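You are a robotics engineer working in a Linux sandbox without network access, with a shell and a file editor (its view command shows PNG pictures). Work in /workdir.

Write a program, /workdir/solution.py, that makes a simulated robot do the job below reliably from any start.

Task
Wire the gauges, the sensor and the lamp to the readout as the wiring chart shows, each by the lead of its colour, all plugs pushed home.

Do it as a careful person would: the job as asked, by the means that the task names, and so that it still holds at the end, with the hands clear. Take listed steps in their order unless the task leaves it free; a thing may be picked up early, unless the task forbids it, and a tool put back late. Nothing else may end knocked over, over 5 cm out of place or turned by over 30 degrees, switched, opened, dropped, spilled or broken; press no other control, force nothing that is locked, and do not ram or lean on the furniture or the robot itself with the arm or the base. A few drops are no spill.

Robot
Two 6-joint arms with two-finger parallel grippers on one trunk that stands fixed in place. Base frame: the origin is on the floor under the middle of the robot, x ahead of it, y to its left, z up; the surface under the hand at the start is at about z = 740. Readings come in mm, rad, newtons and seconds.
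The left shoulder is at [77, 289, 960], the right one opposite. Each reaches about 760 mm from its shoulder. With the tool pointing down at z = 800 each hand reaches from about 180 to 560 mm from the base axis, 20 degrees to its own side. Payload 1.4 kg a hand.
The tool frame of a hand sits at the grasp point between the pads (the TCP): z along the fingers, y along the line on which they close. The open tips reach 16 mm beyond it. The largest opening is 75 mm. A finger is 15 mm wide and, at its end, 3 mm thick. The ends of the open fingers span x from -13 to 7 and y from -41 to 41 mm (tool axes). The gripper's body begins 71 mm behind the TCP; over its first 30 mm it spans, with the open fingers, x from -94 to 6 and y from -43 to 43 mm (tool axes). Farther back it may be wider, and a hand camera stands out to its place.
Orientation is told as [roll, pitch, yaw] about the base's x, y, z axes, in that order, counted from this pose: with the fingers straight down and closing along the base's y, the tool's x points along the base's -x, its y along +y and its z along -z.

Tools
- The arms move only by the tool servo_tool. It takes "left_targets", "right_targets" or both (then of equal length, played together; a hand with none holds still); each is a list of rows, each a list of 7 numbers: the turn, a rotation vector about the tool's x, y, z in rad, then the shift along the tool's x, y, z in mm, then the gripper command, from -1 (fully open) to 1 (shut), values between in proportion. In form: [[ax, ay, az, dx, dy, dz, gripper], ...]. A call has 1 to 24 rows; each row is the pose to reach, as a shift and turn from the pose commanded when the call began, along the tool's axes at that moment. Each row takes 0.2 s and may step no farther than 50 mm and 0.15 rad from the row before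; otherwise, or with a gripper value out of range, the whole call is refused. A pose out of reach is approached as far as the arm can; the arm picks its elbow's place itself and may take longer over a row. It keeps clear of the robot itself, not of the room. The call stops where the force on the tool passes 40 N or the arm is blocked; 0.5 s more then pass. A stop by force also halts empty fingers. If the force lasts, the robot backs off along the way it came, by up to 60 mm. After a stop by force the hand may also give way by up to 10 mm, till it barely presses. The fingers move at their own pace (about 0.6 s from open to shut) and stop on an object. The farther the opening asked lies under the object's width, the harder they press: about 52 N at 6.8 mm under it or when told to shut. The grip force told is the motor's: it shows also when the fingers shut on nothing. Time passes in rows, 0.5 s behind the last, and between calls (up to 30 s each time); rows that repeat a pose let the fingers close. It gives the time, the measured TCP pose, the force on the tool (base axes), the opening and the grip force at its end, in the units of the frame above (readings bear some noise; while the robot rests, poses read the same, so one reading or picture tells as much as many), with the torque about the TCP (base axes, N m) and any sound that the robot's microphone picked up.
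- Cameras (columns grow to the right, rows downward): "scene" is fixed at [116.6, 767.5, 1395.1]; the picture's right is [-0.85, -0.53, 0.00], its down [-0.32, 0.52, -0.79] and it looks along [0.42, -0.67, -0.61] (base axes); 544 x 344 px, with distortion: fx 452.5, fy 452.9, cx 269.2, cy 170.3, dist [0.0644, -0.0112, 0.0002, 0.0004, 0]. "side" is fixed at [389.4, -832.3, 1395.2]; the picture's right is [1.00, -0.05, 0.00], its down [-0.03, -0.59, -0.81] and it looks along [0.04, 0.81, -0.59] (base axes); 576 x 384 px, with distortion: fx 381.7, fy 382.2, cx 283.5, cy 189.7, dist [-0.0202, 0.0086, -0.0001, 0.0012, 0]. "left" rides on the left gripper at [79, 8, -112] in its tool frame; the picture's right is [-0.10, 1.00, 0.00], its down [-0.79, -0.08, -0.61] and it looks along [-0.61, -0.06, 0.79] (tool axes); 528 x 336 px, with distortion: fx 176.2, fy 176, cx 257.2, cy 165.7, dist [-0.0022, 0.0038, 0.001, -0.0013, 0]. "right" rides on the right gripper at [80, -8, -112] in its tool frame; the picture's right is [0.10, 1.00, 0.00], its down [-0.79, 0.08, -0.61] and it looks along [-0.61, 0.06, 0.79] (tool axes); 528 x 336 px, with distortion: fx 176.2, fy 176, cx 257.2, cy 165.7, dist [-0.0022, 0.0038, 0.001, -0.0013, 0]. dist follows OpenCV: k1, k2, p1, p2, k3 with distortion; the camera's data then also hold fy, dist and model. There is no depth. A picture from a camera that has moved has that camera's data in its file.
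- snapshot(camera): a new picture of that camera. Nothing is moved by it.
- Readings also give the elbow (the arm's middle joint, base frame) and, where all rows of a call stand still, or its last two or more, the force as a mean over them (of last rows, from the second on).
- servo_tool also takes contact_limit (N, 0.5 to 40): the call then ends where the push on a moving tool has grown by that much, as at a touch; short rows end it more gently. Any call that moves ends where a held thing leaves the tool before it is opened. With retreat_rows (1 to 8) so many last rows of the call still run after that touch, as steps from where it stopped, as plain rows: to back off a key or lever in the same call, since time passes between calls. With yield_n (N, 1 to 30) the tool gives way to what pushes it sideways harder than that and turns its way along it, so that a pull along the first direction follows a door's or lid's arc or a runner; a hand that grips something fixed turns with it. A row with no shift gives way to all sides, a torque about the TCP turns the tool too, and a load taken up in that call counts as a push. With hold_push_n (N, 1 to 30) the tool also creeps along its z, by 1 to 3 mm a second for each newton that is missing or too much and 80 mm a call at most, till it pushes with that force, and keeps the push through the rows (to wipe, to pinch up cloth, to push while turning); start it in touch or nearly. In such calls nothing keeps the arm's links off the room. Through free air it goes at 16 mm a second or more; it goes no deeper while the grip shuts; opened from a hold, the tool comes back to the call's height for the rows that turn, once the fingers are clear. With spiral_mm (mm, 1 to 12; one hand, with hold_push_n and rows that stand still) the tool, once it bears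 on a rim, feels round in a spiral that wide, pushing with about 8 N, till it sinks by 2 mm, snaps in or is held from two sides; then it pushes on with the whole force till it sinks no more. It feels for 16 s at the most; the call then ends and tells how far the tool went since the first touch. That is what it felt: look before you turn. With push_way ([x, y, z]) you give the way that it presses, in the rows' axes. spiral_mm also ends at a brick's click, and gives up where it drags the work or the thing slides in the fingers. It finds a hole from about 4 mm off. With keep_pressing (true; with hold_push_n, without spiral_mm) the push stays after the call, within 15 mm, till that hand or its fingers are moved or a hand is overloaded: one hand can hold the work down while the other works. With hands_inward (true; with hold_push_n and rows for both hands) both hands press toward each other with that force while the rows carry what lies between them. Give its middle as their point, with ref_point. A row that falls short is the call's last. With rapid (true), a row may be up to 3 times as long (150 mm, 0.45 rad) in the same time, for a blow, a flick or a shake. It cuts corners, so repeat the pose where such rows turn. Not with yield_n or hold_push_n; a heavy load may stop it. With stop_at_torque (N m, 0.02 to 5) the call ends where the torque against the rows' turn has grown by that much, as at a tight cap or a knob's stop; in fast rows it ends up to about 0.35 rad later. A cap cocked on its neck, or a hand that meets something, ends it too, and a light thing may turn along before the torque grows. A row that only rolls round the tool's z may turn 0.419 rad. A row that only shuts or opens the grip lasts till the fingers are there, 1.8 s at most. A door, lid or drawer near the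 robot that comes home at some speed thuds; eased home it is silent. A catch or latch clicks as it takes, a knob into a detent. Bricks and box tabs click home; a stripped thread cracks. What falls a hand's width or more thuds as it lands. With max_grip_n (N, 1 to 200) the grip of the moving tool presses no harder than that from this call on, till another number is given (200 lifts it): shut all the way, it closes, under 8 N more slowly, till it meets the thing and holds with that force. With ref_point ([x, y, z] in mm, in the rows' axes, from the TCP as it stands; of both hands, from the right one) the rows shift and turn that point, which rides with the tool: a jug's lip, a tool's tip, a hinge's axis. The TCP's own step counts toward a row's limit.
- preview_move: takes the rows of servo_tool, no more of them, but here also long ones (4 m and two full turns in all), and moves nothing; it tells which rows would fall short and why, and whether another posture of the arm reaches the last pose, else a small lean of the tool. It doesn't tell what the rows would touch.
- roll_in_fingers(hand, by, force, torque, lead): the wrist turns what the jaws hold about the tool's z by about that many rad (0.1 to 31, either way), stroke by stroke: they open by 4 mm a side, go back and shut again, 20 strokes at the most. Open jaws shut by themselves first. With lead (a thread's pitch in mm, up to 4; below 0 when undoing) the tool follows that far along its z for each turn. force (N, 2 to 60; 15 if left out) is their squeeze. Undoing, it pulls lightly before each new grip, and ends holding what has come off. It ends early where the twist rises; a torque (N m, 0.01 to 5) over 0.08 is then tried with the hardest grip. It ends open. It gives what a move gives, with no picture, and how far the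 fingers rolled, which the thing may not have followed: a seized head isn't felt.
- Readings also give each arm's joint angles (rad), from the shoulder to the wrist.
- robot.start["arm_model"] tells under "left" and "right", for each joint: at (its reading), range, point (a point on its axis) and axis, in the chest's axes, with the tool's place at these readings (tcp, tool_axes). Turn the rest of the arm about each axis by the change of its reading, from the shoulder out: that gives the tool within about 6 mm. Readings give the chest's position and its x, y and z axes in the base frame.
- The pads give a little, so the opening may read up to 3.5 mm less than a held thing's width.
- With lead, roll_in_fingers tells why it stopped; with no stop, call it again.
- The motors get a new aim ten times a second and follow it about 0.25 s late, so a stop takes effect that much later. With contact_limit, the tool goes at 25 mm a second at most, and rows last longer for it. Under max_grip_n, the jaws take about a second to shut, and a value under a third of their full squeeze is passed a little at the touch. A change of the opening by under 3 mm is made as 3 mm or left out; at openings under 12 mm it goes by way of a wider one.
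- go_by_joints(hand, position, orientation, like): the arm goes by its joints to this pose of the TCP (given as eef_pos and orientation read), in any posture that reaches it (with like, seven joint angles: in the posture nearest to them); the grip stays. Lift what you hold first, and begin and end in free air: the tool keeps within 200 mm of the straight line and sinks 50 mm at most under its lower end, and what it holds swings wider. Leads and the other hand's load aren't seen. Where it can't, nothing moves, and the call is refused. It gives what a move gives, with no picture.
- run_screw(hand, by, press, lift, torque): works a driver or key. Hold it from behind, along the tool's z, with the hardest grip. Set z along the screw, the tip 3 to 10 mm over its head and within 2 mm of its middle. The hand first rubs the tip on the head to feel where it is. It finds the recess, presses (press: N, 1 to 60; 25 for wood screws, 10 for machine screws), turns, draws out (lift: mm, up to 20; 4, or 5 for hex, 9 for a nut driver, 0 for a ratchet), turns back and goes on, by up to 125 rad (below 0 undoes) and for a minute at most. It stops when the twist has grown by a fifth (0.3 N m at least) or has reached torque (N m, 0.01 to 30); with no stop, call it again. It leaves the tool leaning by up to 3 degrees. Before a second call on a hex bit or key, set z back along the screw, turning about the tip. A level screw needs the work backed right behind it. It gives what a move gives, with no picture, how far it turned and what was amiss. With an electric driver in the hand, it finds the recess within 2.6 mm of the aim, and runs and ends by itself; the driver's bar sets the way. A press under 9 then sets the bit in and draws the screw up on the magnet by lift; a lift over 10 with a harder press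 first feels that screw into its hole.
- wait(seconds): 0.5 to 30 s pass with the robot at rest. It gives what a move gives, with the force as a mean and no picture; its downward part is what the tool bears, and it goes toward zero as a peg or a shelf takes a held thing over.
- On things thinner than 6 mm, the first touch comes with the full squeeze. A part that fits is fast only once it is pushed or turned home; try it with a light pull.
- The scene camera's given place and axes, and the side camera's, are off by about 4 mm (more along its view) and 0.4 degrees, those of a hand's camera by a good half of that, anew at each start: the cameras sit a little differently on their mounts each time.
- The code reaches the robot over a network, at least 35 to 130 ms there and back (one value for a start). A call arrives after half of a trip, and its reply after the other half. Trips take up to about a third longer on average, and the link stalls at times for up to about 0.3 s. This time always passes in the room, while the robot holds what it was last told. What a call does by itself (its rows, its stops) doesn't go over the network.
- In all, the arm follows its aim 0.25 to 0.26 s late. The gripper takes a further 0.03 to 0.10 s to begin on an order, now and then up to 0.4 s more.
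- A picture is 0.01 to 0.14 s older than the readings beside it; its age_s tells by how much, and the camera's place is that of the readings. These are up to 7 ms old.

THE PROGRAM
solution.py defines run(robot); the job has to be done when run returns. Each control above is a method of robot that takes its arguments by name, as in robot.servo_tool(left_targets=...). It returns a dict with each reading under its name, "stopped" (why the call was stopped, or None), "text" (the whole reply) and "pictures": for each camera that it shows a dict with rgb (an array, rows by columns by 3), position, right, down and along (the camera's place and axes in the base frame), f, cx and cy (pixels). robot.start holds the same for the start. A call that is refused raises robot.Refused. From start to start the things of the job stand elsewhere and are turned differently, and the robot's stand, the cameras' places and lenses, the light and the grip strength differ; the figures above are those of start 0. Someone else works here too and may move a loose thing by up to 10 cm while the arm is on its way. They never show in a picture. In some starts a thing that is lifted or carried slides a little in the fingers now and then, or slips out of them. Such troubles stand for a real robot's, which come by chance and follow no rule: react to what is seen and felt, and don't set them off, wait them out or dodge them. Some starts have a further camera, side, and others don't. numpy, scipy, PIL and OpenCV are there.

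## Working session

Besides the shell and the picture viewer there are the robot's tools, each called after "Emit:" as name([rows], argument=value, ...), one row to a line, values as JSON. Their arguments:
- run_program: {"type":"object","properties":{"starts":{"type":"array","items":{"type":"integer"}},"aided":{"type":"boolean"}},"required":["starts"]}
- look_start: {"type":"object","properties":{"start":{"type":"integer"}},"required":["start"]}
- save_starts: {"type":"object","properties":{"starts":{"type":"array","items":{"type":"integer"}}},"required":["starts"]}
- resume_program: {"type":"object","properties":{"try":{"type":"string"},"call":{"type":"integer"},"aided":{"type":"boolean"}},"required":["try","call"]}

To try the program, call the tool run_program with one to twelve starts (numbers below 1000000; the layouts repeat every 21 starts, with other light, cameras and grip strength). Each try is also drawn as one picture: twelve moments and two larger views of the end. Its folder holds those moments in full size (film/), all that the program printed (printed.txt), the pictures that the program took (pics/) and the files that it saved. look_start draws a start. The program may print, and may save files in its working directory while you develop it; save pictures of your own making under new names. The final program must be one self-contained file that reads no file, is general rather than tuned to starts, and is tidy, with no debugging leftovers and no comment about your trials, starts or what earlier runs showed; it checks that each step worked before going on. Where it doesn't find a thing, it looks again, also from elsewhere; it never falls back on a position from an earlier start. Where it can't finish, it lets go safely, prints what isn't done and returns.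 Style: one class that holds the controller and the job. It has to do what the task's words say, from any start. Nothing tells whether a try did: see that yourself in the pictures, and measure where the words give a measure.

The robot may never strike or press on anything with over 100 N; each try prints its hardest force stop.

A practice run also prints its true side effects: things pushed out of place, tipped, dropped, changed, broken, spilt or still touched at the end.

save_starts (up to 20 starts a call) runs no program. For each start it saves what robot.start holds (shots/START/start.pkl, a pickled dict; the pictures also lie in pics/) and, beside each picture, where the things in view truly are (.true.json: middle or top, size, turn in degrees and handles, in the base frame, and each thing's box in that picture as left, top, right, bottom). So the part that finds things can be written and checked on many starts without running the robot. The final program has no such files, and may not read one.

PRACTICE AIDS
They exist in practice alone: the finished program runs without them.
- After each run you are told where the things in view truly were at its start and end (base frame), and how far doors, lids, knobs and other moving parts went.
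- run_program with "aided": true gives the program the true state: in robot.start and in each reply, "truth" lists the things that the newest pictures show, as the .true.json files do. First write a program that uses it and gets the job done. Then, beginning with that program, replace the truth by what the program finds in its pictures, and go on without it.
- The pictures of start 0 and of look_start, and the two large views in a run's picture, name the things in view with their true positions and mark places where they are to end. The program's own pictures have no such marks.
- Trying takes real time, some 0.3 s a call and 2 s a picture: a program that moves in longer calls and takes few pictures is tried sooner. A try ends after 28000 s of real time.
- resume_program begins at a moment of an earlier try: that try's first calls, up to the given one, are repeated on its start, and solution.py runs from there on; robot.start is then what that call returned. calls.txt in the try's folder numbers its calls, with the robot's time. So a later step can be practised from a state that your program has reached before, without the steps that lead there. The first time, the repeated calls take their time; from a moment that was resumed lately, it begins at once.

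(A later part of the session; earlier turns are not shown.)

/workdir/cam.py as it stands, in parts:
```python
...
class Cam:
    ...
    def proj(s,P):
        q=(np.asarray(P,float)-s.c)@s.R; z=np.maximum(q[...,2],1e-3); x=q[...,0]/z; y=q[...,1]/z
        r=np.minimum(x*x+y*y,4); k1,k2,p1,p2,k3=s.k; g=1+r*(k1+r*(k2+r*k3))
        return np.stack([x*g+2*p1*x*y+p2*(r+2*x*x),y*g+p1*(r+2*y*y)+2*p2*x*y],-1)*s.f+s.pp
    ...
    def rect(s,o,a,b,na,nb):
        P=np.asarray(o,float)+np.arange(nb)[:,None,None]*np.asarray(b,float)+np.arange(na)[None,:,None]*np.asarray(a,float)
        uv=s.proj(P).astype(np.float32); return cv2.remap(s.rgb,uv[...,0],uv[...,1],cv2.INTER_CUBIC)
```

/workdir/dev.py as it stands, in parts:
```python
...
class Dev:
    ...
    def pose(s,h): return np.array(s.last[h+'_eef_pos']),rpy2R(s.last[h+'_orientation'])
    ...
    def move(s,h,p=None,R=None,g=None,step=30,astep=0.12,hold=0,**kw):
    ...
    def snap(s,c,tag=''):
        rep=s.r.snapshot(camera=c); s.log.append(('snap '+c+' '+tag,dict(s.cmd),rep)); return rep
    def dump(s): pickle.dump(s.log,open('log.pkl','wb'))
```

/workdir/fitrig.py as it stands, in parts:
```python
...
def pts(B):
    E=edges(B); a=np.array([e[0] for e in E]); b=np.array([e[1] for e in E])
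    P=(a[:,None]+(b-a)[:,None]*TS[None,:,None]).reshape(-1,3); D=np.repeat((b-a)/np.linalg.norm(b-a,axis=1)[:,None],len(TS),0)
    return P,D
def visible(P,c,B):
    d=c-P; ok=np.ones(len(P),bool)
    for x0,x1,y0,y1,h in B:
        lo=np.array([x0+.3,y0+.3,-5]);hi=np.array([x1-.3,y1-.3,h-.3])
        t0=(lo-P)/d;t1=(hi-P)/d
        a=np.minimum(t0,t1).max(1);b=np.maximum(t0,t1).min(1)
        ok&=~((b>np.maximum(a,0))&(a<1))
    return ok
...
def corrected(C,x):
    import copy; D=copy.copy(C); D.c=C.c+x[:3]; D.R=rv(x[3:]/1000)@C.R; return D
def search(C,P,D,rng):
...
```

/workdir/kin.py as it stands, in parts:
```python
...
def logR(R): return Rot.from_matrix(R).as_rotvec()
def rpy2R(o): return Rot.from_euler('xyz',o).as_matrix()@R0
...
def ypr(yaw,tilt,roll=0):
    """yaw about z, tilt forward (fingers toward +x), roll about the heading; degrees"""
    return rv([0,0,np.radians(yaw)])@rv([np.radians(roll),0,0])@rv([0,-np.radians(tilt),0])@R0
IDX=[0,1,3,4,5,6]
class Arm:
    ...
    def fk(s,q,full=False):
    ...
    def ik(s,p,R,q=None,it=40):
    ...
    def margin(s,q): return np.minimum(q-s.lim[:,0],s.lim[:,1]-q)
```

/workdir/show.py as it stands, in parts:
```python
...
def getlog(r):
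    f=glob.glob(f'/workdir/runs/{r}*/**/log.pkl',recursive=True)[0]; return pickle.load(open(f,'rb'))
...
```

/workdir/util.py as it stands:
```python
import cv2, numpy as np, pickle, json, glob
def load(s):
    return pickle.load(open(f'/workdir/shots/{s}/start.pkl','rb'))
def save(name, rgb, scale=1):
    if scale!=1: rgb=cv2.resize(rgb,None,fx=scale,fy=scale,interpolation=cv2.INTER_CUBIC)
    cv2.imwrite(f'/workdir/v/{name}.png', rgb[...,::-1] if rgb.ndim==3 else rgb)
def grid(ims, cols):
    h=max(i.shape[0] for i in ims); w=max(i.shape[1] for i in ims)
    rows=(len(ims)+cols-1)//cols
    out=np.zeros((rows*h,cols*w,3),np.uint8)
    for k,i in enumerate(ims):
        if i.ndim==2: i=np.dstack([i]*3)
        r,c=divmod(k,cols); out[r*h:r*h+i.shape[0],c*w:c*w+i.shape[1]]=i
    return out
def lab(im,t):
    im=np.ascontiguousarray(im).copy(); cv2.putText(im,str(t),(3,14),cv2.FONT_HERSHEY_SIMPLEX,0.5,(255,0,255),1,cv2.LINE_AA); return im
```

```bash
cd /workdir; cat > handfit.py <<'E'
from util import *; from cam import *; from kin import *; from show import *
import fitrig as F, copy
np.set_printoptions(precision=2,suppress=True,linewidth=200)
B=np.array([[-52,52,-110,110,38],[166,276,155,255,62],[166,256,15,125,62],[166,256,-95,-15,62],[166,236,-180,-120,62],[166,236,-265,-205,62]],float)
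B[:,[0,2]]+=.4;B[:,[1,3,4]]-=.4
def gmask(ps):
    st=np.array([p['rgb'].max(2) for p in ps]); m=(np.percentile(st,90,axis=0)<95).astype(np.uint8)
    return cv2.dilate(m,np.ones((9,9)))
def fit(p,tcp,O,mask,pre=None):
    C=Cam(p); P,D=F.pts(B); v=F.visible(P,C.c-O,B); P=P[v]+O;D=D[v]
    fr=((P-C.c)@C.R)[:,2]>30; P=P[fr];D=D[fr]
    im=cv2.GaussianBlur(C.rgb.astype(np.float32),(0,0),1.5); H,W=mask.shape
    t=C.proj(P+D)-C.proj(P); t/=np.linalg.norm(t,axis=1)[:,None]; n=1.5*np.c_[-t[:,1],t[:,0]]
    r=np.radians(np.arange(-7,7.1,1.)); g=np.stack(np.meshgrid(r,r,r),-1).reshape(-1,3); Rs=Rot.from_rotvec(g).as_matrix()
    uv=C.proj(np.einsum('kji,nj->kni',Rs,P-tcp)+tcp); a=(uv+n).astype(np.float32); b=(uv-n).astype(np.float32); u=uv.astype(np.float32)
    e=np.linalg.norm(cv2.remap(im,a[...,0],a[...,1],1,borderMode=1)-cv2.remap(im,b[...,0],b[...,1],1,borderMode=1),axis=2)
    ok=cv2.remap(1-mask,u[...,0],u[...,1],0)
    k=((np.minimum(e,30)-10)*ok).sum(1).argmax()
    C.R=Rs[k]@C.R; C.c=tcp+Rs[k]@(C.c-tcp)
    for rng in (6,5,4,3,3,2,2,1.5,1.5):
        m,n,good=F.search(C,P,D,rng); u=C.proj(P).astype(np.float32); good&=cv2.remap(1-mask,u[None,:,0],u[None,:,1],0)[0]>0
        Wp=P[good];m=m[good];n=n[good];u=C.proj(Wp); r=((m-u)*n).sum(1)
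        G=np.stack([((C.proj(Wp+e*.1)-u)*n).sum(1)*10 for e in np.eye(3)],1); J=np.c_[-G,-np.cross(Wp-C.c,G)/1000]
        w=1/(1+(r/(rng/4))**2); C=F.corrected(C,np.linalg.solve(J.T@(J*w[:,None])+1e-3*np.eye(6),J.T@(w*r)))
    return C,np.median(abs(r)),len(r),P
if __name__=='__main__':
    L=getlog('003'); O=np.array([351,28.,740]); ps=[r['pictures']['left'] for t,_,r in L if 'left' in r['pictures']]; mask=gmask(ps)
    ims=[];Cs=[]
    for t,_,r in L:
        if 'left_eef_pos' in r: last=r
        if 'left' in r['pictures']:
            p=r['pictures']['left']; tcp=np.array(last['left_eef_pos']); C0=Cam(p); C,e,n,P=fit(p,tcp,O,mask)
            dR=C.R@C0.R.T; Rt=rpy2R(last['left_orientation']); dp=C.c+dR@(tcp-C0.c)-tcp
            print(n,round(e,2),'dp',dp,'dR',np.degrees(logR(dR)),'tool: dp',dp@Rt,'dR',np.degrees(logR(dR))@Rt)
            im=C.rgb.copy(); Cs.append(C)
            for u in C.proj(P): cv2.circle(im,tuple(u.round().astype(int)),1,(255,0,255),-1)
            ims.append(im[::-1,::-1])
    save('b',grid(ims[1:10],3))
    k=4
    top=[Cs[i].rect(O+[60,120,38],[0,-1/k,0],[-1/k,0,0],240*k,120*k) for i in (4,7)]
    fr=[Cs[i].rect(O+[166,270,70],[0,-1/3,0],[0,0,-1/3],540*3,75*3) for i in (5,6,9,11)]
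    save('a',np.vstack([grid(top,2)[:,:1620]]+fr))
    pickle.dump(Cs,open('Cs.pkl','wb'))
E
python3 handfit.py
```

```text
277 0.26 dp [ 2.69  1.85 -2.55] dR [ 0.   -0.98  2.08] tool: dp [-2.69  1.84  2.56] dR [-0.01 -0.98 -2.08]
248 0.24 dp [ 1.78  1.7  -3.01] dR [ 0.15 -1.15  2.23] tool: dp [-1.79  1.69  3.01] dR [-0.14 -1.15 -2.23]
250 0.28 dp [ 2.27  1.95 -1.28] dR [-0.65 -0.68  2.15] tool: dp [-1.71  1.94  1.98] dR [-0.11 -0.68 -2.24]
199 0.29 dp [ 1.48  0.42 -0.78] dR [-0.83 -1.04  1.98] tool: dp [-1.02  0.42  1.32] dR [-0.06 -1.05 -2.14]
214 0.24 dp [ 1.93  0.76 -2.98] dR [ 0.05 -1.06  2.02] tool: dp [-1.92  0.78  2.99] dR [-0.07 -1.06 -2.02]
243 0.28 dp [ 1.96  1.19 -2.28] dR [-0.61 -0.78  2.06] tool: dp [-1.08  1.19  2.81] dR [-0.12 -0.78 -2.15]
214 0.32 dp [ 0.77  0.44 -2.27] dR [-0.9  -1.42  1.91] tool: dp [0.25 0.45 2.38] dR [ 0.02 -1.42 -2.11]
177 0.25 dp [ 1.99  0.16 -4.66] dR [-0.12 -0.92  2.03] tool: dp [-1.92  0.51  4.66] dR [-0.05 -0.93 -2.03]
221 0.37 dp [ 1.06 -0.65 -3.52] dR [-0.76 -0.96  2.01] tool: dp [ 0.09 -0.45  3.7 ] dR [-0.13 -1.09 -2.09]
214 0.34 dp [ 2.09 -0.39 -1.92] dR [-0.92 -0.46  1.78] tool: dp [-1.12 -0.03  2.63] dR [-0.   -0.62 -1.96]
187 0.2 dp [ 3.54 -2.26 -6.17] dR [-0.14 -1.3   2.16] tool: dp [-3.51 -1.05  6.51] dR [-0.47 -1.27 -2.13]
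190 0.26 dp [ 1.84 -0.66 -2.51] dR [-0.97  0.03  1.67] tool: dp [-0.74 -0.07  3.1 ] dR [ 0.16 -0.26 -1.91]
168 0.29 dp [ 3.21  0.13 -1.59] dR [-1.02  0.59  1.79] tool: dp [-1.83  1.11  2.87] dR [ 0.11  0.26 -2.12]
```

View /workdir/v/a.png

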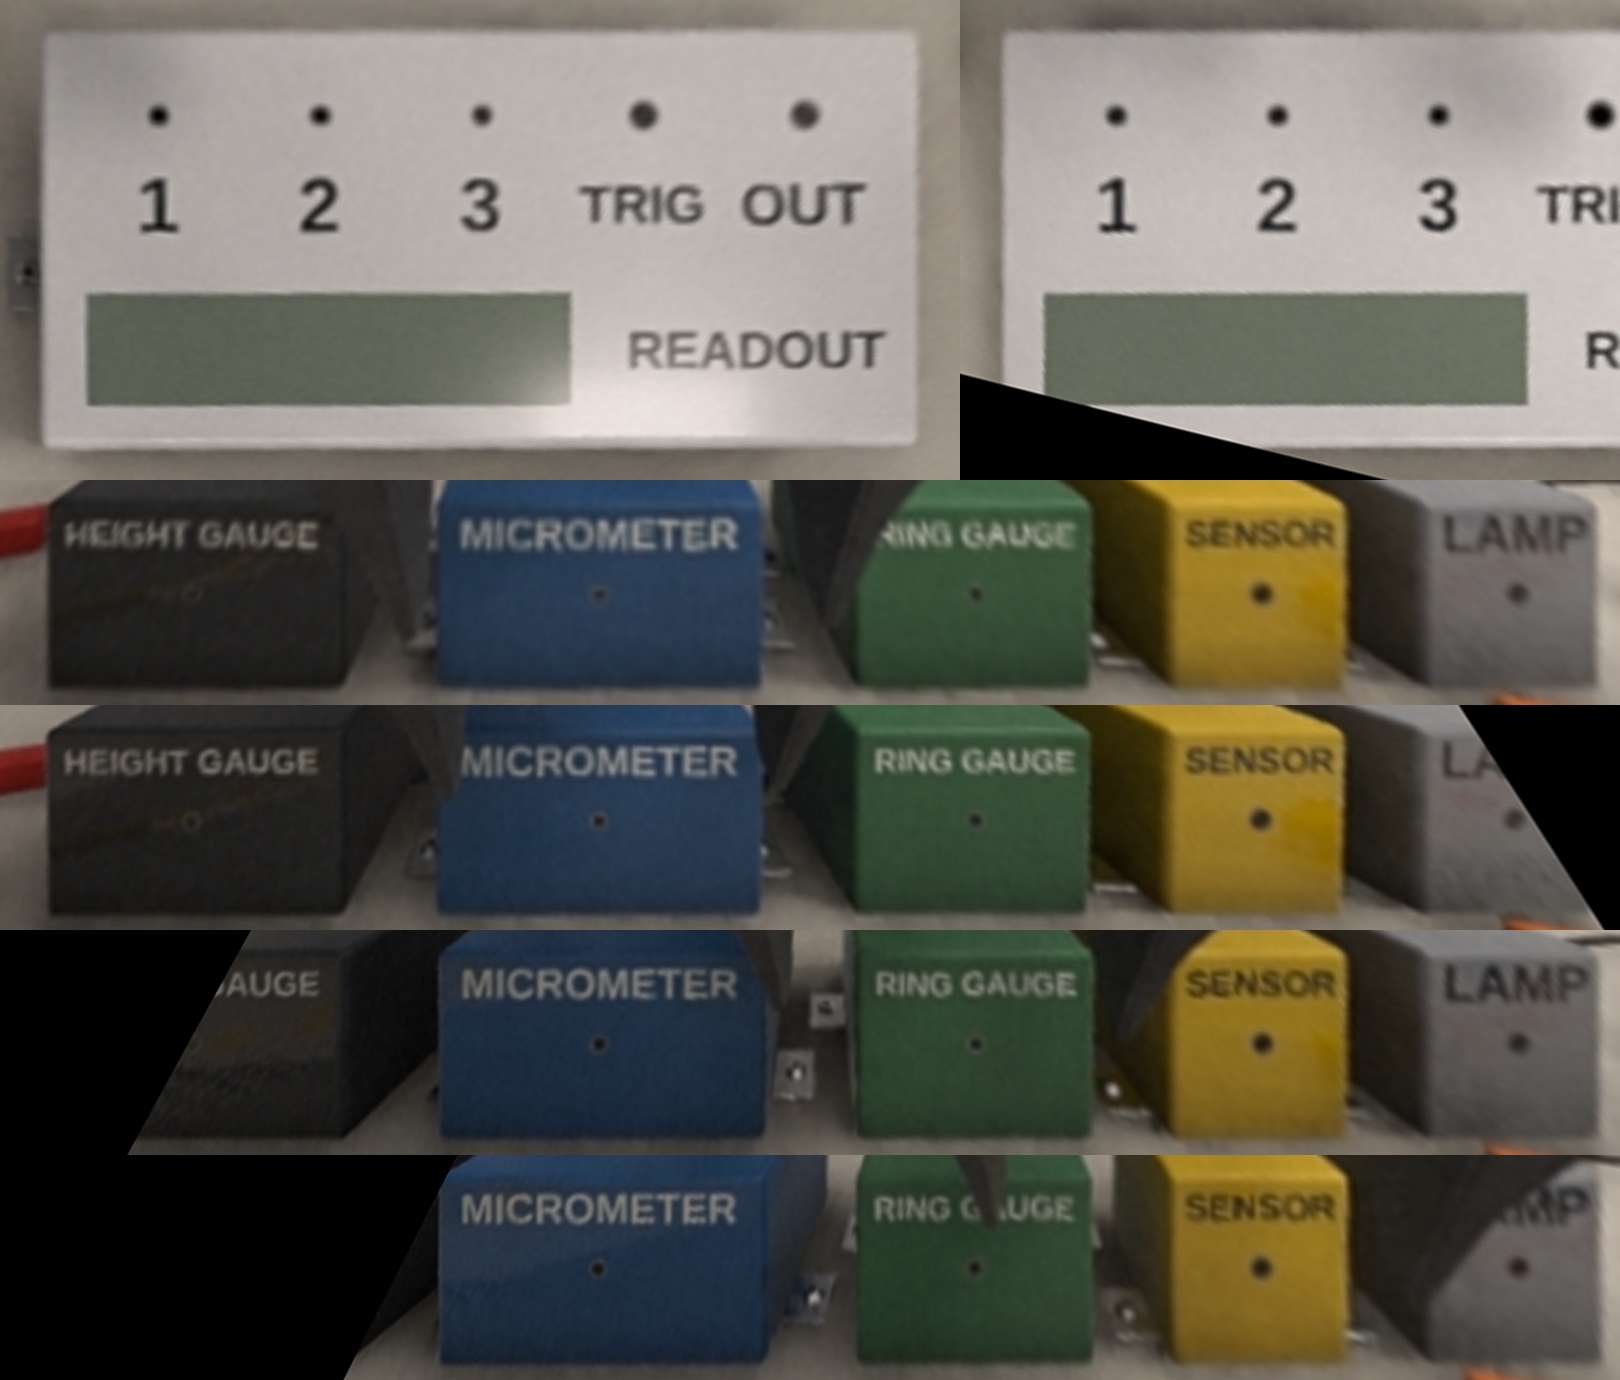

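```bash
cd /workdir; cat > t2.py <<'E'
from util import *; from kin import *
np.set_printoptions(precision=2,suppress=True,linewidth=200)
d=load(0); A={'left':Arm(d,'left'),'right':Arm(d,'right')}
def toolR(p,ydir,al):
    # p: pin direction, ydir: tool y, al: pin angle from tool z toward tool x
    al=np.radians(al); w=np.cross(ydir,p); z=np.cos(al)*p-np.sin(al)*w; x=np.cross(ydir,z); return np.c_[x,ydir,z]
def best(a,p,R):
    o=[]
    az=np.arctan2(p[1]-a.pt[0,1],p[0]-a.pt[0,0])*a.ax[0,2]
    for q6 in(-1.5,0,1.5):
        q,e=a.ik(p,R,np.array([az,.6,1.5,.5,1.57,q6]),25)
        if e<.5: o.append((a.margin(q).min(),q))
    return max(o,key=lambda t:t[0]) if o else (-1,None)
if __name__=='__main__':
  for al in (60,-45,15):
    print('alpha',al,'   heading of tool z:',list(range(-180,180,15)))
    for sx in (331,431):
      for sy in (160,50,-50,-150):
        s=''
        for h in range(-180,180,15):
            hh=np.radians(h); y=np.array([-np.sin(hh),np.cos(hh),0])*np.sign(al)
            m,q=best(A['left'],np.array([sx,sy,805.]),toolR(np.array([0,0,-1.]),y,al)); s+=' %3s'%('%d'%np.degrees(m) if m>0 else '.')
        print('%4d %4d'%(sx,sy),s)
  print(' '*9,''.join(' %3d'%(h/5) for h in range(-180,180,15)),'x5')
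  print('device')
  for al in (-50,):
    for sx in (466,516,566):
        print(sx,[(sy,int(np.degrees(best(A['left'],np.array([sx-25,sy,772.]),toolR(np.array([1.,0,0]),np.array([0,1.,0]),al))[0]))) for sy in range(300,-250,-75)])
  for al in (-50,60,-90):
    print('pick alpha',al,'pin heading')
    for x,y_ in ((300,150),(350,300),(450,200),(450,350),(550,350),(650,350),(430,0)):
        s=''
        for h in range(-180,180,15):
            hh=np.radians(h); y=np.array([-np.sin(hh),np.cos(hh),0])*-np.sign(al)
            m,q=best(A['left'],np.array([x,y_,755.]),toolR(np.array([np.cos(hh),np.sin(hh),0]),y,al)); s+=' %3s'%('%d'%np.degrees(m) if m>0 else '.')
        print('%4d %4d'%(x,y_),s)
E
python3 t2.py
```

```text
alpha 60    heading of tool z: [-180, -165, -150, -135, -120, -105, -90, -75, -60, -45, -30, -15, 0, 15, 30, 45, 60, 75, 90, 105, 120, 135, 150, 165]
 331  160    .   .   .   .   .   7  28  23  12   5   3   4   9  18  29  16   .   .   .   .   .   .   .   .
 331   50    .   .   .   .  15  29  35  26  20  17  19  23  32  30  23   .   .   .   .   .   .   .   .   .
 331  -50    .   .   .  11  28  34  46  39  36  36  39  46  35  28  12   .   .   .   .   .   .   .   .   .
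 331 -150    .   .   .  26  31  41  54  54  51  53  56  42  32  28   .   .   .   .   .   .   .   .   .   .
 431  160    .   .   .   .   .   5  28  32  36  28  25  24  27  34  35  28  11   .   .   .   .   .   .   .
 431   50    .   .   .   .   5  28  33  43  42  37  37  39  45  37  29  18   .   .   .   .   .   .   .   .
 431  -50    .   .   .   .  27  31  40  53  52  49  51  56  43  32  28   .   .   .   .   .   .   .   .   .
 431 -150    .   .   .   .  18  36  47  61  61  60  65  51  38  30   .   .   .   .   .   .   .   .   .   .
alpha -45    heading of tool z: [-180, -165, -150, -135, -120, -105, -90, -75, -60, -45, -30, -15, 0, 15, 30, 45, 60, 75, 90, 105, 120, 135, 150, 165]
 331  160    .   0   9  20  34  45  30   8   .   .   .   .   .   0  22  43  39  25  13   3   .   .   .   .
 331   50    .   .  10  27  42  22   0   .   .   .   .   .   .  15  36  33  15   .   .   .   .   .   .   .
 331  -50    .   .   5  31  24   2   .   .   .   .   .   .   1  23  31   6   .   .   .   .   .   .   .   .
 331 -150    .   .   .  26   9   .   .   .   .   .   .   .   6  28   .   .   .   .   .   .   .   .   .   .
 431  160    .   .   .   .  14  35  29   8   .   .   .   .   .   .   2  24  40  19   0   .   .   .   .   .
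 431   50    .   .   .   .  24  28   6   .   .   .   .   .   .   .  18  36  11   .   .   .   .   .   .   .
 431  -50    .   .   .   .  29  11   .   .   .   .   .   .   .   6  28   .   .   .   .   .   .   .   .   .
 431 -150    .   .   .   .   .   .   .   .   .   .   .   .   .  14   .   .   .   .   .   .   .   .   .   .
alpha 15    heading of tool z: [-180, -165, -150, -135, -120, -105, -90, -75, -60, -45, -30, -15, 0, 15, 30, 45, 60, 75, 90, 105, 120, 135, 150, 165]
 331  160    .   .   .   9  25  40  49  48  47  47  46  46  47  48  49  46  30  15   .   .   .   .   .   .
 331   50    .   .  10  25  41  52  56  59  61  61  61  59  57  53  45  30  14   .   .   .   .   .   .   .
 331  -50    .   4  19  35  40  45  48  50  52  52  50  48  45  40  35  20   4   .   .   .   .   .   .   .
 331 -150    .   .   6  15  21  26  30  33  33  33  31  27  22  16   8   .   .   .   .   .   .   .   .   .
 431  160    .   .   .   2  18  33  47  51  54  57  58  58  57  55  52  48  37  22   6   .   .   .   .   .
 431   50    .   .   1  16  32  38  43  47  49  51  51  50  48  45  41  36  23   8   .   .   .   .   .   .
 431  -50    .   .   9  15  22  27  32  35  37  38  38  36  32  28  23  17  11   .   .   .   .   .   .   .
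 431 -150    .   .   .   .   .   .   .   .   .   .   .   .   .   .   .   .   .   .   .   .   .   .   .   .
           -36 -33 -30 -27 -24 -21 -18 -15 -12  -9  -6  -3   0   3   6   9  12  15  18  21  24  27  30  33 x5
device
466 [(300, 36), (225, 39), (150, 46), (75, 58), (0, 61), (-75, 58), (-150, 45), (-225, -57)]
516 [(300, 49), (225, 52), (150, 58), (75, 67), (0, 63), (-75, 57), (-150, -57), (-225, -57)]
566 [(300, 63), (225, 66), (150, 72), (75, 69), (0, 61), (-75, 44), (-150, -57), (-225, -57)]
pick alpha -50 pin heading
 300  150    .   .   .   .  11  30  30  22  17  14  13  14  18  24  32  25   7   .   .   .   .   .   .   .
 350  300    .   .   .   .   .   .   9  28  33  25  19  15  14  15  19  25  33  28   9   .   .   .   .   .
 450  200    .   .   .   .   .  13  33  50  53  47  43  42  43  46  52  51  34  15   .   .   .   .   .   .
 450  350    .   .   .   .   .   .   5  24  43  53  46  42  40  40  42  47  53  43  23   5   .   .   .   .
 550  350    .   .   .   .   .   .   9  28  48  54  62  69  67  67  70  60  53  44  24   5   .   .   .   .
 650  350    .   .   .   .   .   .   .   .   .  43  52  55  57  56  54  50  34   .   .   .   .   .   .   .
 430    0    .   .   .   9  28  47  54  62  64  62  62  65  60  53  43  24   5   .   .   .   .   .   .   .
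pick alpha 60 pin heading
 300  150   25  30  38  47  52  37  20   0   .   .   .   .   .   6  24  41  54  44  35  29  24  21  20  21
 350  300   19  20  23  28  35  44  53  38  21   2   .   .   .   .   .   2  21  38  53  44  35  28  23  20
 450  200    .   .   .  12  26  40  31  13   .   .   .   .   .   .   .  12  30  42  27  14   .   .   .   .
 450  350    .   .   .   .  10  22  36  39  22   4   .   .   .   .   .   .   4  22  39  35  22   9   .   .
 550  350    .   .   .   .   .   .   8  33  16   .   .   .   .   .   .   .   2  20  29   .   .   .   .   .
 650  350    .   .   .   .   .   .   .   .   .   .   .   .   .   .   .   .   0   .   .   .   .   .   .   .
 430    0    .   .   .  17  34  17   .   .   .   .   .   .   .   2  20  34  12   .   .   .   .   .   .   .
pick alpha -90 pin heading
 300  150    .   .   8  23  38  47  49  51  53  54  54  54  53  51  49  46  34  19   4   .   .   .   .   .
 350  300    .   .   .   .   6  21  36  48  51  53  55  56  56  56  55  53  51  48  36  21   6   .   .   .
 450  200    .   .   .   3  18  33  47  45  44  42  42  41  42  42  44  45  47  34  19   4   .   .   .   .
 450  350    .   .   .   .   .  11  27  41  48  46  45  44  43  43  44  45  46  48  41  26  11   .   .   .
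 550  350    .   .   .   .   .  12  27  28  25  21  16  11   .   .  13  17  22  26  29  23   8   .   .   .
 650  350    .   .   .   .   .   .   .   .   .   .   .   .   .   .   .   .   .   .   .   .   .   .   .   .
 430    0    .   .  12  27  33  30  27  25  22  21  21  23  25  28  31  33  24   8   .   .   .   .   .   .
```

```bash
cd /workdir; cat > solution.py <<'E'
import sys,os,time; sys.path.insert(0,'/workdir')
from dev import *
def run(robot):
    d=Dev(robot); A=Arm(robot.start,'left'); h='left'
    def sh(t):
        q=np.array(d.last['left_joint angles'])[IDX]; qc,e=A.ik(*d.cmd[h],q); p,R,J,_=A.fk(q,True); l=d.last
        W=np.r_[np.array(l['left_ft_force'])/1000,l['left_torque']]
        print(t,'dp',d.pose(h)[0]-d.cmd[h][0],'F',l['left_ft_force'],'dq*100',(qc-q)*100,'tau',-J.T@W)
    d.move('right',[300,-400,950],ypr(0,0))
    d.move(h,[400,30,900],ypr(-30,30),g=1); d.move(h,[385,48,810],ypr(-30,60)); d.snap('left'); d.snap('scene'); d.snap('side')
    for z in (795,785,775,765,750,735,720,705,690,720,750,780,810):
        r=d.move(h,[385,48,z],step=5,hold=3); sh(z)
        if z==690: d.snap('left'); d.snap('side')
        if r['stopped']: print(r['text']); return
    d.move(h,[440,98,860],ypr(0,40)); d.move(h,[480,98,785]); d.snap('left'); d.snap('side')
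    for x in (495,505,515,525,540,555,570,585,600,570,540,510,480):
        r=d.move(h,[x,98,785],step=5,hold=3); sh(x)
        if x==600: d.snap('left'); d.snap('side')
        if r['stopped']: print(r['text']); break
    d.dump()
E
```

```text
(no output)
```

Emit:
run_program(starts=[0])

```text
start 0: the program ran to its end; ended at 10 s after 9 calls; force stops 1, the hardest at 40 N; side effects: none; picture: runs/004_start0/film.png
truly, at the start (base frame, mm): yellow lead middle [444.0, 311.0, 743.0]; yellow plug middle [428.0, 198.0, 748.0], turned 58.0 degrees; yellow plug middle [358.0, 237.0, 748.0], turned 76.0 degrees; red lead middle [514.0, 450.0, 743.0]; red plug middle [587.0, 363.0, 748.0], turned 105.0 degrees; red plug middle [512.0, 336.0, 748.0], turned 125.0 degrees; blue lead middle [457.0, -418.0, 744.0]; blue plug middle [495.0, -312.0, 748.0], turned 138.0 degrees; blue plug middle [417.0, -312.0, 748.0], turned -90.0 degrees; black lead middle [597.0, -425.0, 743.0]; black plug middle [624.0, -317.0, 748.0], turned 95.0 degrees; black plug middle [545.0, -327.0, 748.0], turned 89.0 degrees; orange lead middle [420.0, -273.0, 743.0]; orange plug middle [489.0, -186.0, 748.0], turned 74.0 degrees; orange plug middle [413.0, -162.0, 748.0], turned 79.0 degrees
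truly, at the end (base frame, mm): yellow lead middle [444.0, 311.0, 743.0]; yellow plug middle [428.0, 198.0, 748.0], turned 58.0 degrees; yellow plug middle [358.0, 237.0, 748.0], turned 76.0 degrees; red lead middle [514.0, 450.0, 743.0]; red plug middle [587.0, 363.0, 748.0], turned 105.0 degrees; red plug middle [512.0, 336.0, 748.0], turned 125.0 degrees; blue lead middle [457.0, -418.0, 744.0]; blue plug middle [495.0, -312.0, 748.0], turned 138.0 degrees; blue plug middle [417.0, -312.0, 748.0], turned -90.0 degrees; black lead middle [597.0, -425.0, 743.0]; black plug middle [624.0, -317.0, 748.0], turned 95.0 degrees; black plug middle [545.0, -327.0, 748.0], turned 89.0 degrees; orange lead middle [420.0, -273.0, 743.0]; orange plug middle [489.0, -186.0, 748.0], turned 74.0 degrees; orange plug middle [413.0, -162.0, 748.0], turned 79.0 degrees; wiring chart middle [804.0, 135.0, 903.0], turned -89.0 degrees
795 dp [-1.3 -0.1  0.1] F [-0.1, 0.3, 0.4] dq*100 [-0.04  0.17 -0.27 -0.04  0.07 -0.35] tau [ 0.05  0.11  0.    0.03  0.01 -0.02]
785 dp [ 2.2 -1.9  5.1] F [-3.5, 3.0, 4.9] dq*100 [-0.04  0.18 -0.5   2.97 -0.23 -0.35] tau [ 0.11  1.14 -0.56  0.21 -0.16  0.03]
STOP stopped in row 3 (left hand): the force on the tool passed its limit at 40 N (the readings are from after the stop); the commanded pose is now the measured one
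775 dp [ 4.3 -3.5 16.2] F [0.3, -0.1, 1.2] dq*100 [-0.24  3.74 -0.93  1.84 -0.73 -0.15] tau [ 0.    0.52  0.42  0.27 -0.01  0.05]
t: 10.0
left_eef_pos: [389.3, 44.5, 791.2]
left_orientation: [-0.018, -1.095, -0.502]
left_ft_force: [0.3, -0.1, 1.2]
left_torque: [0.03, -0.02, -0.04]
left_gripper_width: 0.0
left_grip_force: 0.0
left_joint angles: [0.719, 0.555, 0.0, 2.56, -1.059, 1.745, 0.099]
left_elbow: [180.0, 194.8, 1183.8]
right_eef_pos: [300.2, -400.0, 951.1]
right_orientation: [0.0, 0.005, 0.002]
right_ft_force: [-0.3, -0.5, 1.0]
right_torque: [-0.02, 0.04, 0.0]
right_gripper_width: 75.0
right_grip_force: 0.1
right_joint angles: [-0.337, 0.122, 0.0, 1.812, 1.213, 1.573, -0.34]
right_elbow: [109.0, -316.7, 1221.8]
left joints allow a turn about the tool's z of: [1.745, -1.92]
chest position: [0.1, 0.0, 959.9]
chest axes: [[1.0, 0.0, 0.0], [0.0, 1.0, 0.0], [0.0, 0.0, 1.0]]
stops so far: 1, the hardest at 40 N
stopped in row 3 (left hand): the force on the tool passed its limit at 40 N (the readings are from after the stop); the commanded pose is now the measured one
```

```bash
cd /workdir; python3 -c "
from util import *
import glob
fs=sorted(glob.glob('runs/004_start0/pics/*.png')); print(fs); print(sorted(glob.glob('runs/004_start0/film/*')))
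ims=[cv2.imread(f)[...,::-1] for f in fs[4:]]; ims[0]=ims[0][::-1,::-1]
f=cv2.imread(sorted(glob.glob('runs/004_start0/film/*'))[-1])[...,::-1]; print(f.shape)
save('a',grid([cv2.resize(i,(800,510),interpolation=cv2.INTER_CUBIC) for i in ims+[f]],2))
"
```

```text
['runs/004_start0/pics/000_left.png', 'runs/004_start0/pics/000_right.png', 'runs/004_start0/pics/000_scene.png', 'runs/004_start0/pics/000_side.png', 'runs/004_start0/pics/005_left.png', 'runs/004_start0/pics/006_scene.png', 'runs/004_start0/pics/007_side.png']
['runs/004_start0/film/00_0s.png', 'runs/004_start0/film/01_0s.png', 'runs/004_start0/film/02_5s.png', 'runs/004_start0/film/03_5s.png', 'runs/004_start0/film/04_5s.png', 'runs/004_start0/film/05_5s.png', 'runs/004_start0/film/06_5s.png', 'runs/004_start0/film/07_5s.png', 'runs/004_start0/film/08_5s.png', 'runs/004_start0/film/09_5s.png', 'runs/004_start0/film/10_10s.png', 'runs/004_start0/film/11_10s.png']
(400, 640, 3)
```

View /workdir/v/a.png

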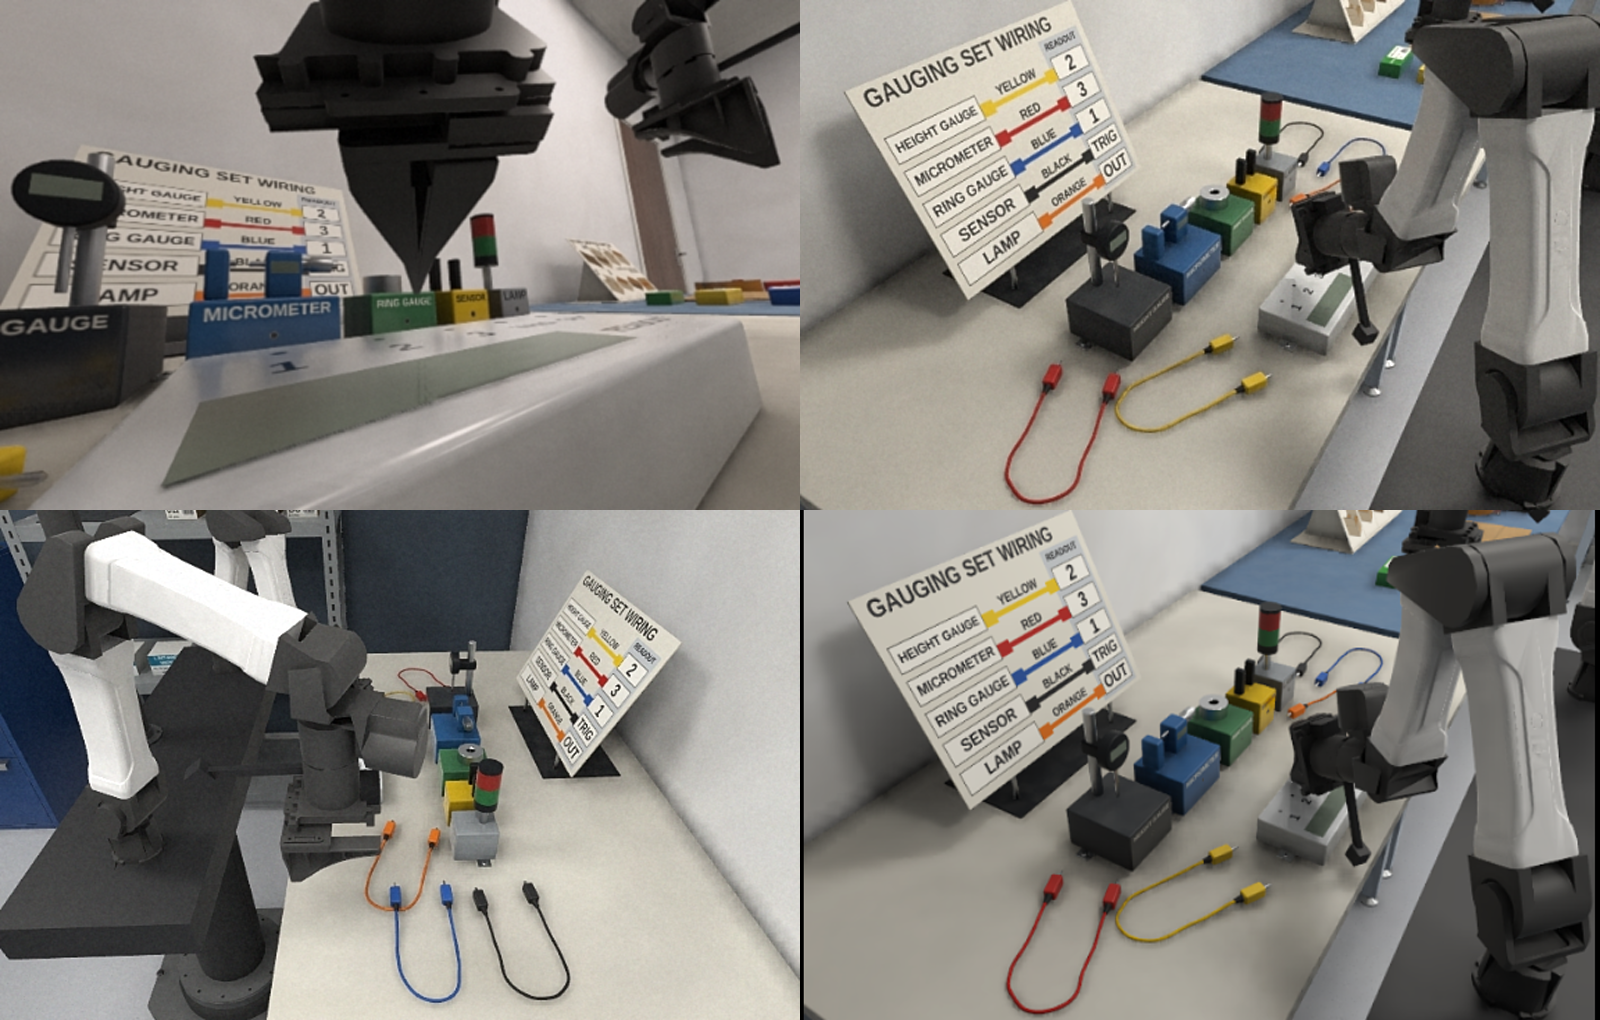

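```bash
cd /workdir; cat > solution.py <<'E'
import sys,os,time; sys.path.insert(0,'/workdir')
from dev import *
def run(robot):
    d=Dev(robot); A=Arm(robot.start,'left'); h='left'
    def sh(t):
        q=np.array(d.last['left_joint angles'])[IDX]; qc,e=A.ik(*d.cmd[h],q); p,R,J,_=A.fk(q,True); l=d.last
        W=np.r_[np.array(l['left_ft_force'])/1000,l['left_torque']]
        print(t,'dp',(d.pose(h)[0]-d.cmd[h][0]).round(1),'F',l['left_ft_force'],'dq*100',((qc-q)*100).round(1),'tau',(-J.T@W).round(1))
    def push(p,R,u):
        d.move(h,p,R)
        for k in range(0,90,3):
            r=d.move(h,np.array(p)+k*np.array(u),step=3,hold=2)
            if r['stopped']: d.cmd[h]=d.pose(h); break
            if k>5: sh(k)
            if np.linalg.norm(r['left_ft_force'])>28:
                d.snap('left'); d.last=robot.wait(seconds=3); sh('wait'); break
        d.move(h,p,R); d.snap('left')
    d.move('right',[300,-400,950],ypr(0,0))
    d.move(h,[385,48,860],ypr(0,10),g=1)
    push([385,48,803],ypr(0,10),[0,0,-1])
    push([385,48,803],ypr(0,42),[0,0,-1])
    d.move(h,[440,98,860],ypr(0,40))
    push([497,98,785],ypr(0,40),[1,0,0])
    d.dump()
E
```

```text
(no output)
```

Emit:
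run_program(starts=[0])

```text
start 0: the program ran to its end; ended at 57 s after 46 calls; force stops 0; side effects: none; picture: runs/005_start0/film.png
truly, at the start (base frame, mm): yellow lead middle [444.0, 311.0, 743.0]; yellow plug middle [428.0, 198.0, 748.0], turned 58.0 degrees; yellow plug middle [358.0, 237.0, 748.0], turned 76.0 degrees; red lead middle [514.0, 450.0, 743.0]; red plug middle [587.0, 363.0, 748.0], turned 105.0 degrees; red plug middle [512.0, 336.0, 748.0], turned 125.0 degrees; blue lead middle [457.0, -418.0, 744.0]; blue plug middle [495.0, -312.0, 748.0], turned 138.0 degrees; blue plug middle [417.0, -312.0, 748.0], turned -90.0 degrees; black lead middle [597.0, -425.0, 743.0]; black plug middle [624.0, -317.0, 748.0], turned 95.0 degrees; black plug middle [545.0, -327.0, 748.0], turned 89.0 degrees; orange lead middle [420.0, -273.0, 743.0]; orange plug middle [489.0, -186.0, 748.0], turned 74.0 degrees; orange plug middle [413.0, -162.0, 748.0], turned 79.0 degrees
truly, at the end (base frame, mm): yellow lead middle [444.0, 311.0, 743.0]; yellow plug middle [428.0, 198.0, 748.0], turned 58.0 degrees; yellow plug middle [358.0, 237.0, 748.0], turned 76.0 degrees; red lead middle [514.0, 450.0, 743.0]; red plug middle [587.0, 363.0, 748.0], turned 105.0 degrees; red plug middle [512.0, 336.0, 748.0], turned 125.0 degrees; blue lead middle [457.0, -418.0, 744.0]; blue plug middle [495.0, -312.0, 748.0], turned 138.0 degrees; blue plug middle [417.0, -312.0, 748.0], turned -90.0 degrees; black lead middle [597.0, -425.0, 743.0]; black plug middle [624.0, -317.0, 748.0], turned 95.0 degrees; black plug middle [545.0, -327.0, 748.0], turned 89.0 degrees; orange lead middle [420.0, -273.0, 743.0]; orange plug middle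 [489.0, -186.0, 748.0], turned 74.0 degrees; orange plug middle [413.0, -162.0, 748.0], turned 79.0 degrees; wiring chart middle [804.0, 135.0, 903.0], turned -89.0 degrees
dp [-0.4  0.3  9.2] F [-0.7, 1.3, 22.2] dq*100 [-0.   1.7  1.2 -3.1  0.3  0.2] tau [ 0.3  8.4  4.3 -0.4  0.1  0.1]
21 dp [-0.5  0.3 11.7] F [-1.9, 4.1, 25.8] dq*100 [-0.   2.   1.6 -4.2  0.3  0.2] tau [ 0.8  9.3  4.1 -1.1 -0.1  0.2]
24 dp [-1.5  0.7 13.5] F [-1.5, 2.2, 28.5] dq*100 [-0.   2.4  1.8 -4.9  0.3  0.2] tau [ 0.3 10.6  5.2 -0.8  0.2  0.1]
wait dp [-1.6  0.7 13.5] F [-1.5, 1.3, 28.8] dq*100 [-0.   2.4  1.8 -4.9  0.5  0.4] tau [ 0.1 10.8  5.4 -0.7  0.3  0.1]
6 dp [-0.3  0.1  0.7] F [-0.7, 0.7, 0.7] dq*100 [-0.1  0.   0.6 -1.1 -0.  -0.1] tau [ 0.1  0.1 -0.2 -0.2 -0.1  0. ]
9 dp [-0.8  0.2  0.8] F [-0.8, 1.5, 1.8] dq*100 [-0.1  0.2  0.2 -0.8 -0.  -0.1] tau [ 0.3  0.4 -0.2 -0.2 -0.2  0.1]
12 dp [-0.1  1.1  2.8] F [-5.1, 1.9, 8.6] dq*100 [-0.1  0.8  0.3 -1.5 -0.9  0.1] tau [-0.7  2.5  0.3 -0.3 -0.2  0.1]
15 dp [0.  1.5 5.2] F [-9.6, 3.5, 16.4] dq*100 [-0.4  1.3  0.5 -2.3 -1.7  0.2] tau [-1.2  4.7  0.6 -0.5 -0.4  0.2]
18 dp [0.  1.8 7.1] F [-13.3, 2.0, 23.9] dq*100 [-0.6  1.9  0.7 -3.  -2.3  0.4] tau [-2.7  7.4  1.9 -0.1 -0.2  0.1]
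21 dp [-0.6  2.1  8.3] F [-16.5, 3.0, 29.3] dq*100 [-1.1  2.1  0.5 -3.4 -3.3  0.8] tau [-3.1  8.9  2.1 -0.3 -0.4  0.2]
wait dp [-0.6  2.1  8.3] F [-15.8, 3.2, 28.5] dq*100 [-1.1  2.1  0.5 -3.4 -3.5  0.8] tau [-2.9  8.7  2.  -0.3 -0.5  0.2]
6 dp [ 0.3 -0.6  0.2] F [0.2, 0.9, 0.6] dq*100 [-0.1  0.1 -0.2  0.4 -0.3 -0.5] tau [ 0.5  0.2  0.1  0.  -0.2  0. ]
9 dp [-2.3 -0.1 -0.2] F [-2.3, 0.1, 1.0] dq*100 [-0.   0.3 -0.2 -0.7  0.1 -0.4] tau [-0.4  0.2 -0.4 -0.3  0.1 -0. ]
12 dp [-4.9  0.3 -0.9] F [-4.1, 0.0, 3.2] dq*100 [-0.3  0.4 -0.2 -2.   0.4 -0.5] tau [-0.8  0.9 -0.4 -0.4  0.1  0. ]
15 dp [-7.7  0.4 -1.5] F [-6.3, 0.5, 4.7] dq*100 [-0.4  0.8 -0.7 -2.8  0.7 -0.5] tau [-1.   1.2 -0.8 -0.7  0.2 -0. ]
18 dp [-10.4   0.8  -2.2] F [-9.7, 0.7, 8.8] dq*100 [-0.5  0.9 -0.7 -4.2  0.7 -0.6] tau [-1.6  2.9 -0.4 -0.7  0.1  0. ]
21 dp [-13.4   1.3  -2.1] F [-12.1, 1.1, 10.5] dq*100 [-0.6  1.3 -0.5 -6.   1.2 -0.6] tau [-1.9  3.3 -0.7 -1.1  0.1  0. ]
24 dp [-16.7   1.7  -2.5] F [-16.3, 2.2, 15.2] dq*100 [-0.9  1.6 -0.6 -7.5  1.  -0.7] tau [-2.2  4.9 -0.8 -1.4  0.   0. ]
27 dp [-19.7   2.1  -2.5] F [-19.2, 1.1, 17.8] dq*100 [-0.8  1.8 -0.5 -9.2  1.5 -0.7] tau [-3.3  5.8 -0.7 -1.6  0.3  0. ]
30 dp [-22.8   2.6  -2.6] F [-21.1, 1.8, 20.8] dq*100 [ -0.9   2.   -0.5 -10.7   1.9  -0.5] tau [-3.3  6.9 -0.6 -1.8  0.2  0. ]
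wait dp [-22.8   2.6  -2.6] F [-21.6, 0.8, 21.4] dq*100 [ -0.9   2.   -0.5 -10.7   1.9  -0.5] tau [-3.9  7.2 -0.4 -1.8  0.4 -0. ]
```

```bash
cd /workdir; cat > t3.py <<'E'
from handfit import *
Cs=pickle.load(open('Cs.pkl','rb'))
k=8
ims=[]
for i,c,yaw in((3,(428,198),238),(2,(428,198),238),(12,(413,-162),79),(9,(413,-162),79)):
    u=np.array([np.cos(np.radians(yaw)),np.sin(np.radians(yaw)),0]); v=np.array([u[1],-u[0],0])
    im=Cs[i].rect(np.r_[c,748]-50*u-22*v,u/k,v/k,100*k,44*k)
    for x in range(0,100,10): cv2.line(im,(x*k,0),(x*k,15),(255,0,255))
    for y in (14,22,30): cv2.line(im,(0,y*k),(15,y*k),(255,0,255))
    ims.append(im)
# flex under load
L=getlog('005'); O=np.array([351,28.,740]); ps=[r['pictures']['left'] for t,_,r in L if 'left' in r['pictures']]
mask=np.zeros((336,528),np.uint8); cv2.fillPoly(mask,[np.array([[250,138],[190,230],[150,240],[150,336],[370,336],[370,240],[310,230],[260,138]])],1)
for t,_,r in L:
    if 'left_eef_pos' in r: last=r
    if 'left' in r['pictures']:
        p=r['pictures']['left']; tcp=np.array(last['left_eef_pos']); C0=Cam(p); C,e,n,P=fit(p,tcp,O,mask)
        dR=C.R@C0.R.T; Rt=rpy2R(last['left_orientation']); dp=C.c+dR@(tcp-C0.c)-tcp
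        print(n,round(e,2),last['left_ft_force'],'dp',dp,'dR',np.degrees(logR(dR)),'true tcp',tcp+dp-O)
ims+=[cv2.resize(ps[j]['rgb'][::-1,::-1][40:275],(800,352)) for j in (0,5)]
save('a',grid(ims,2))
E
python3 t3.py
```

```text
219 0.31 [-1.5, 2.2, 28.5] dp [3.71 0.06 1.37] dR [-0.79 -1.27  2.09] true tcp [36.21 20.76 53.87]
229 0.3 [0.0, -0.3, 0.1] dp [ 1.72  0.96 -3.44] dR [-0.43 -0.71  2.05] true tcp [34.62 22.56 58.36]
224 0.45 [-16.5, 3.0, 29.3] dp [ 0.63  0.19 -0.37] dR [-1.69 -3.32  1.06] true tcp [34.03 22.29 49.93]
279 0.25 [0.2, -0.2, -0.8] dp [ 1.11  1.53 -0.8 ] dR [-1.45 -0.84  1.2 ] true tcp [35.11 23.53 60.6 ]
214 0.55 [-21.1, 1.8, 20.8] dp [ 0.05 -2.    0.71] dR [-1.43 -1.39  1.46] true tcp [153.25  70.6   43.11]
202 0.35 [1.5, -0.3, -0.5] dp [ 2.09  1.04 -1.15] dR [-1.32 -0.77  1.89] true tcp [146.39  71.44  41.85]
```

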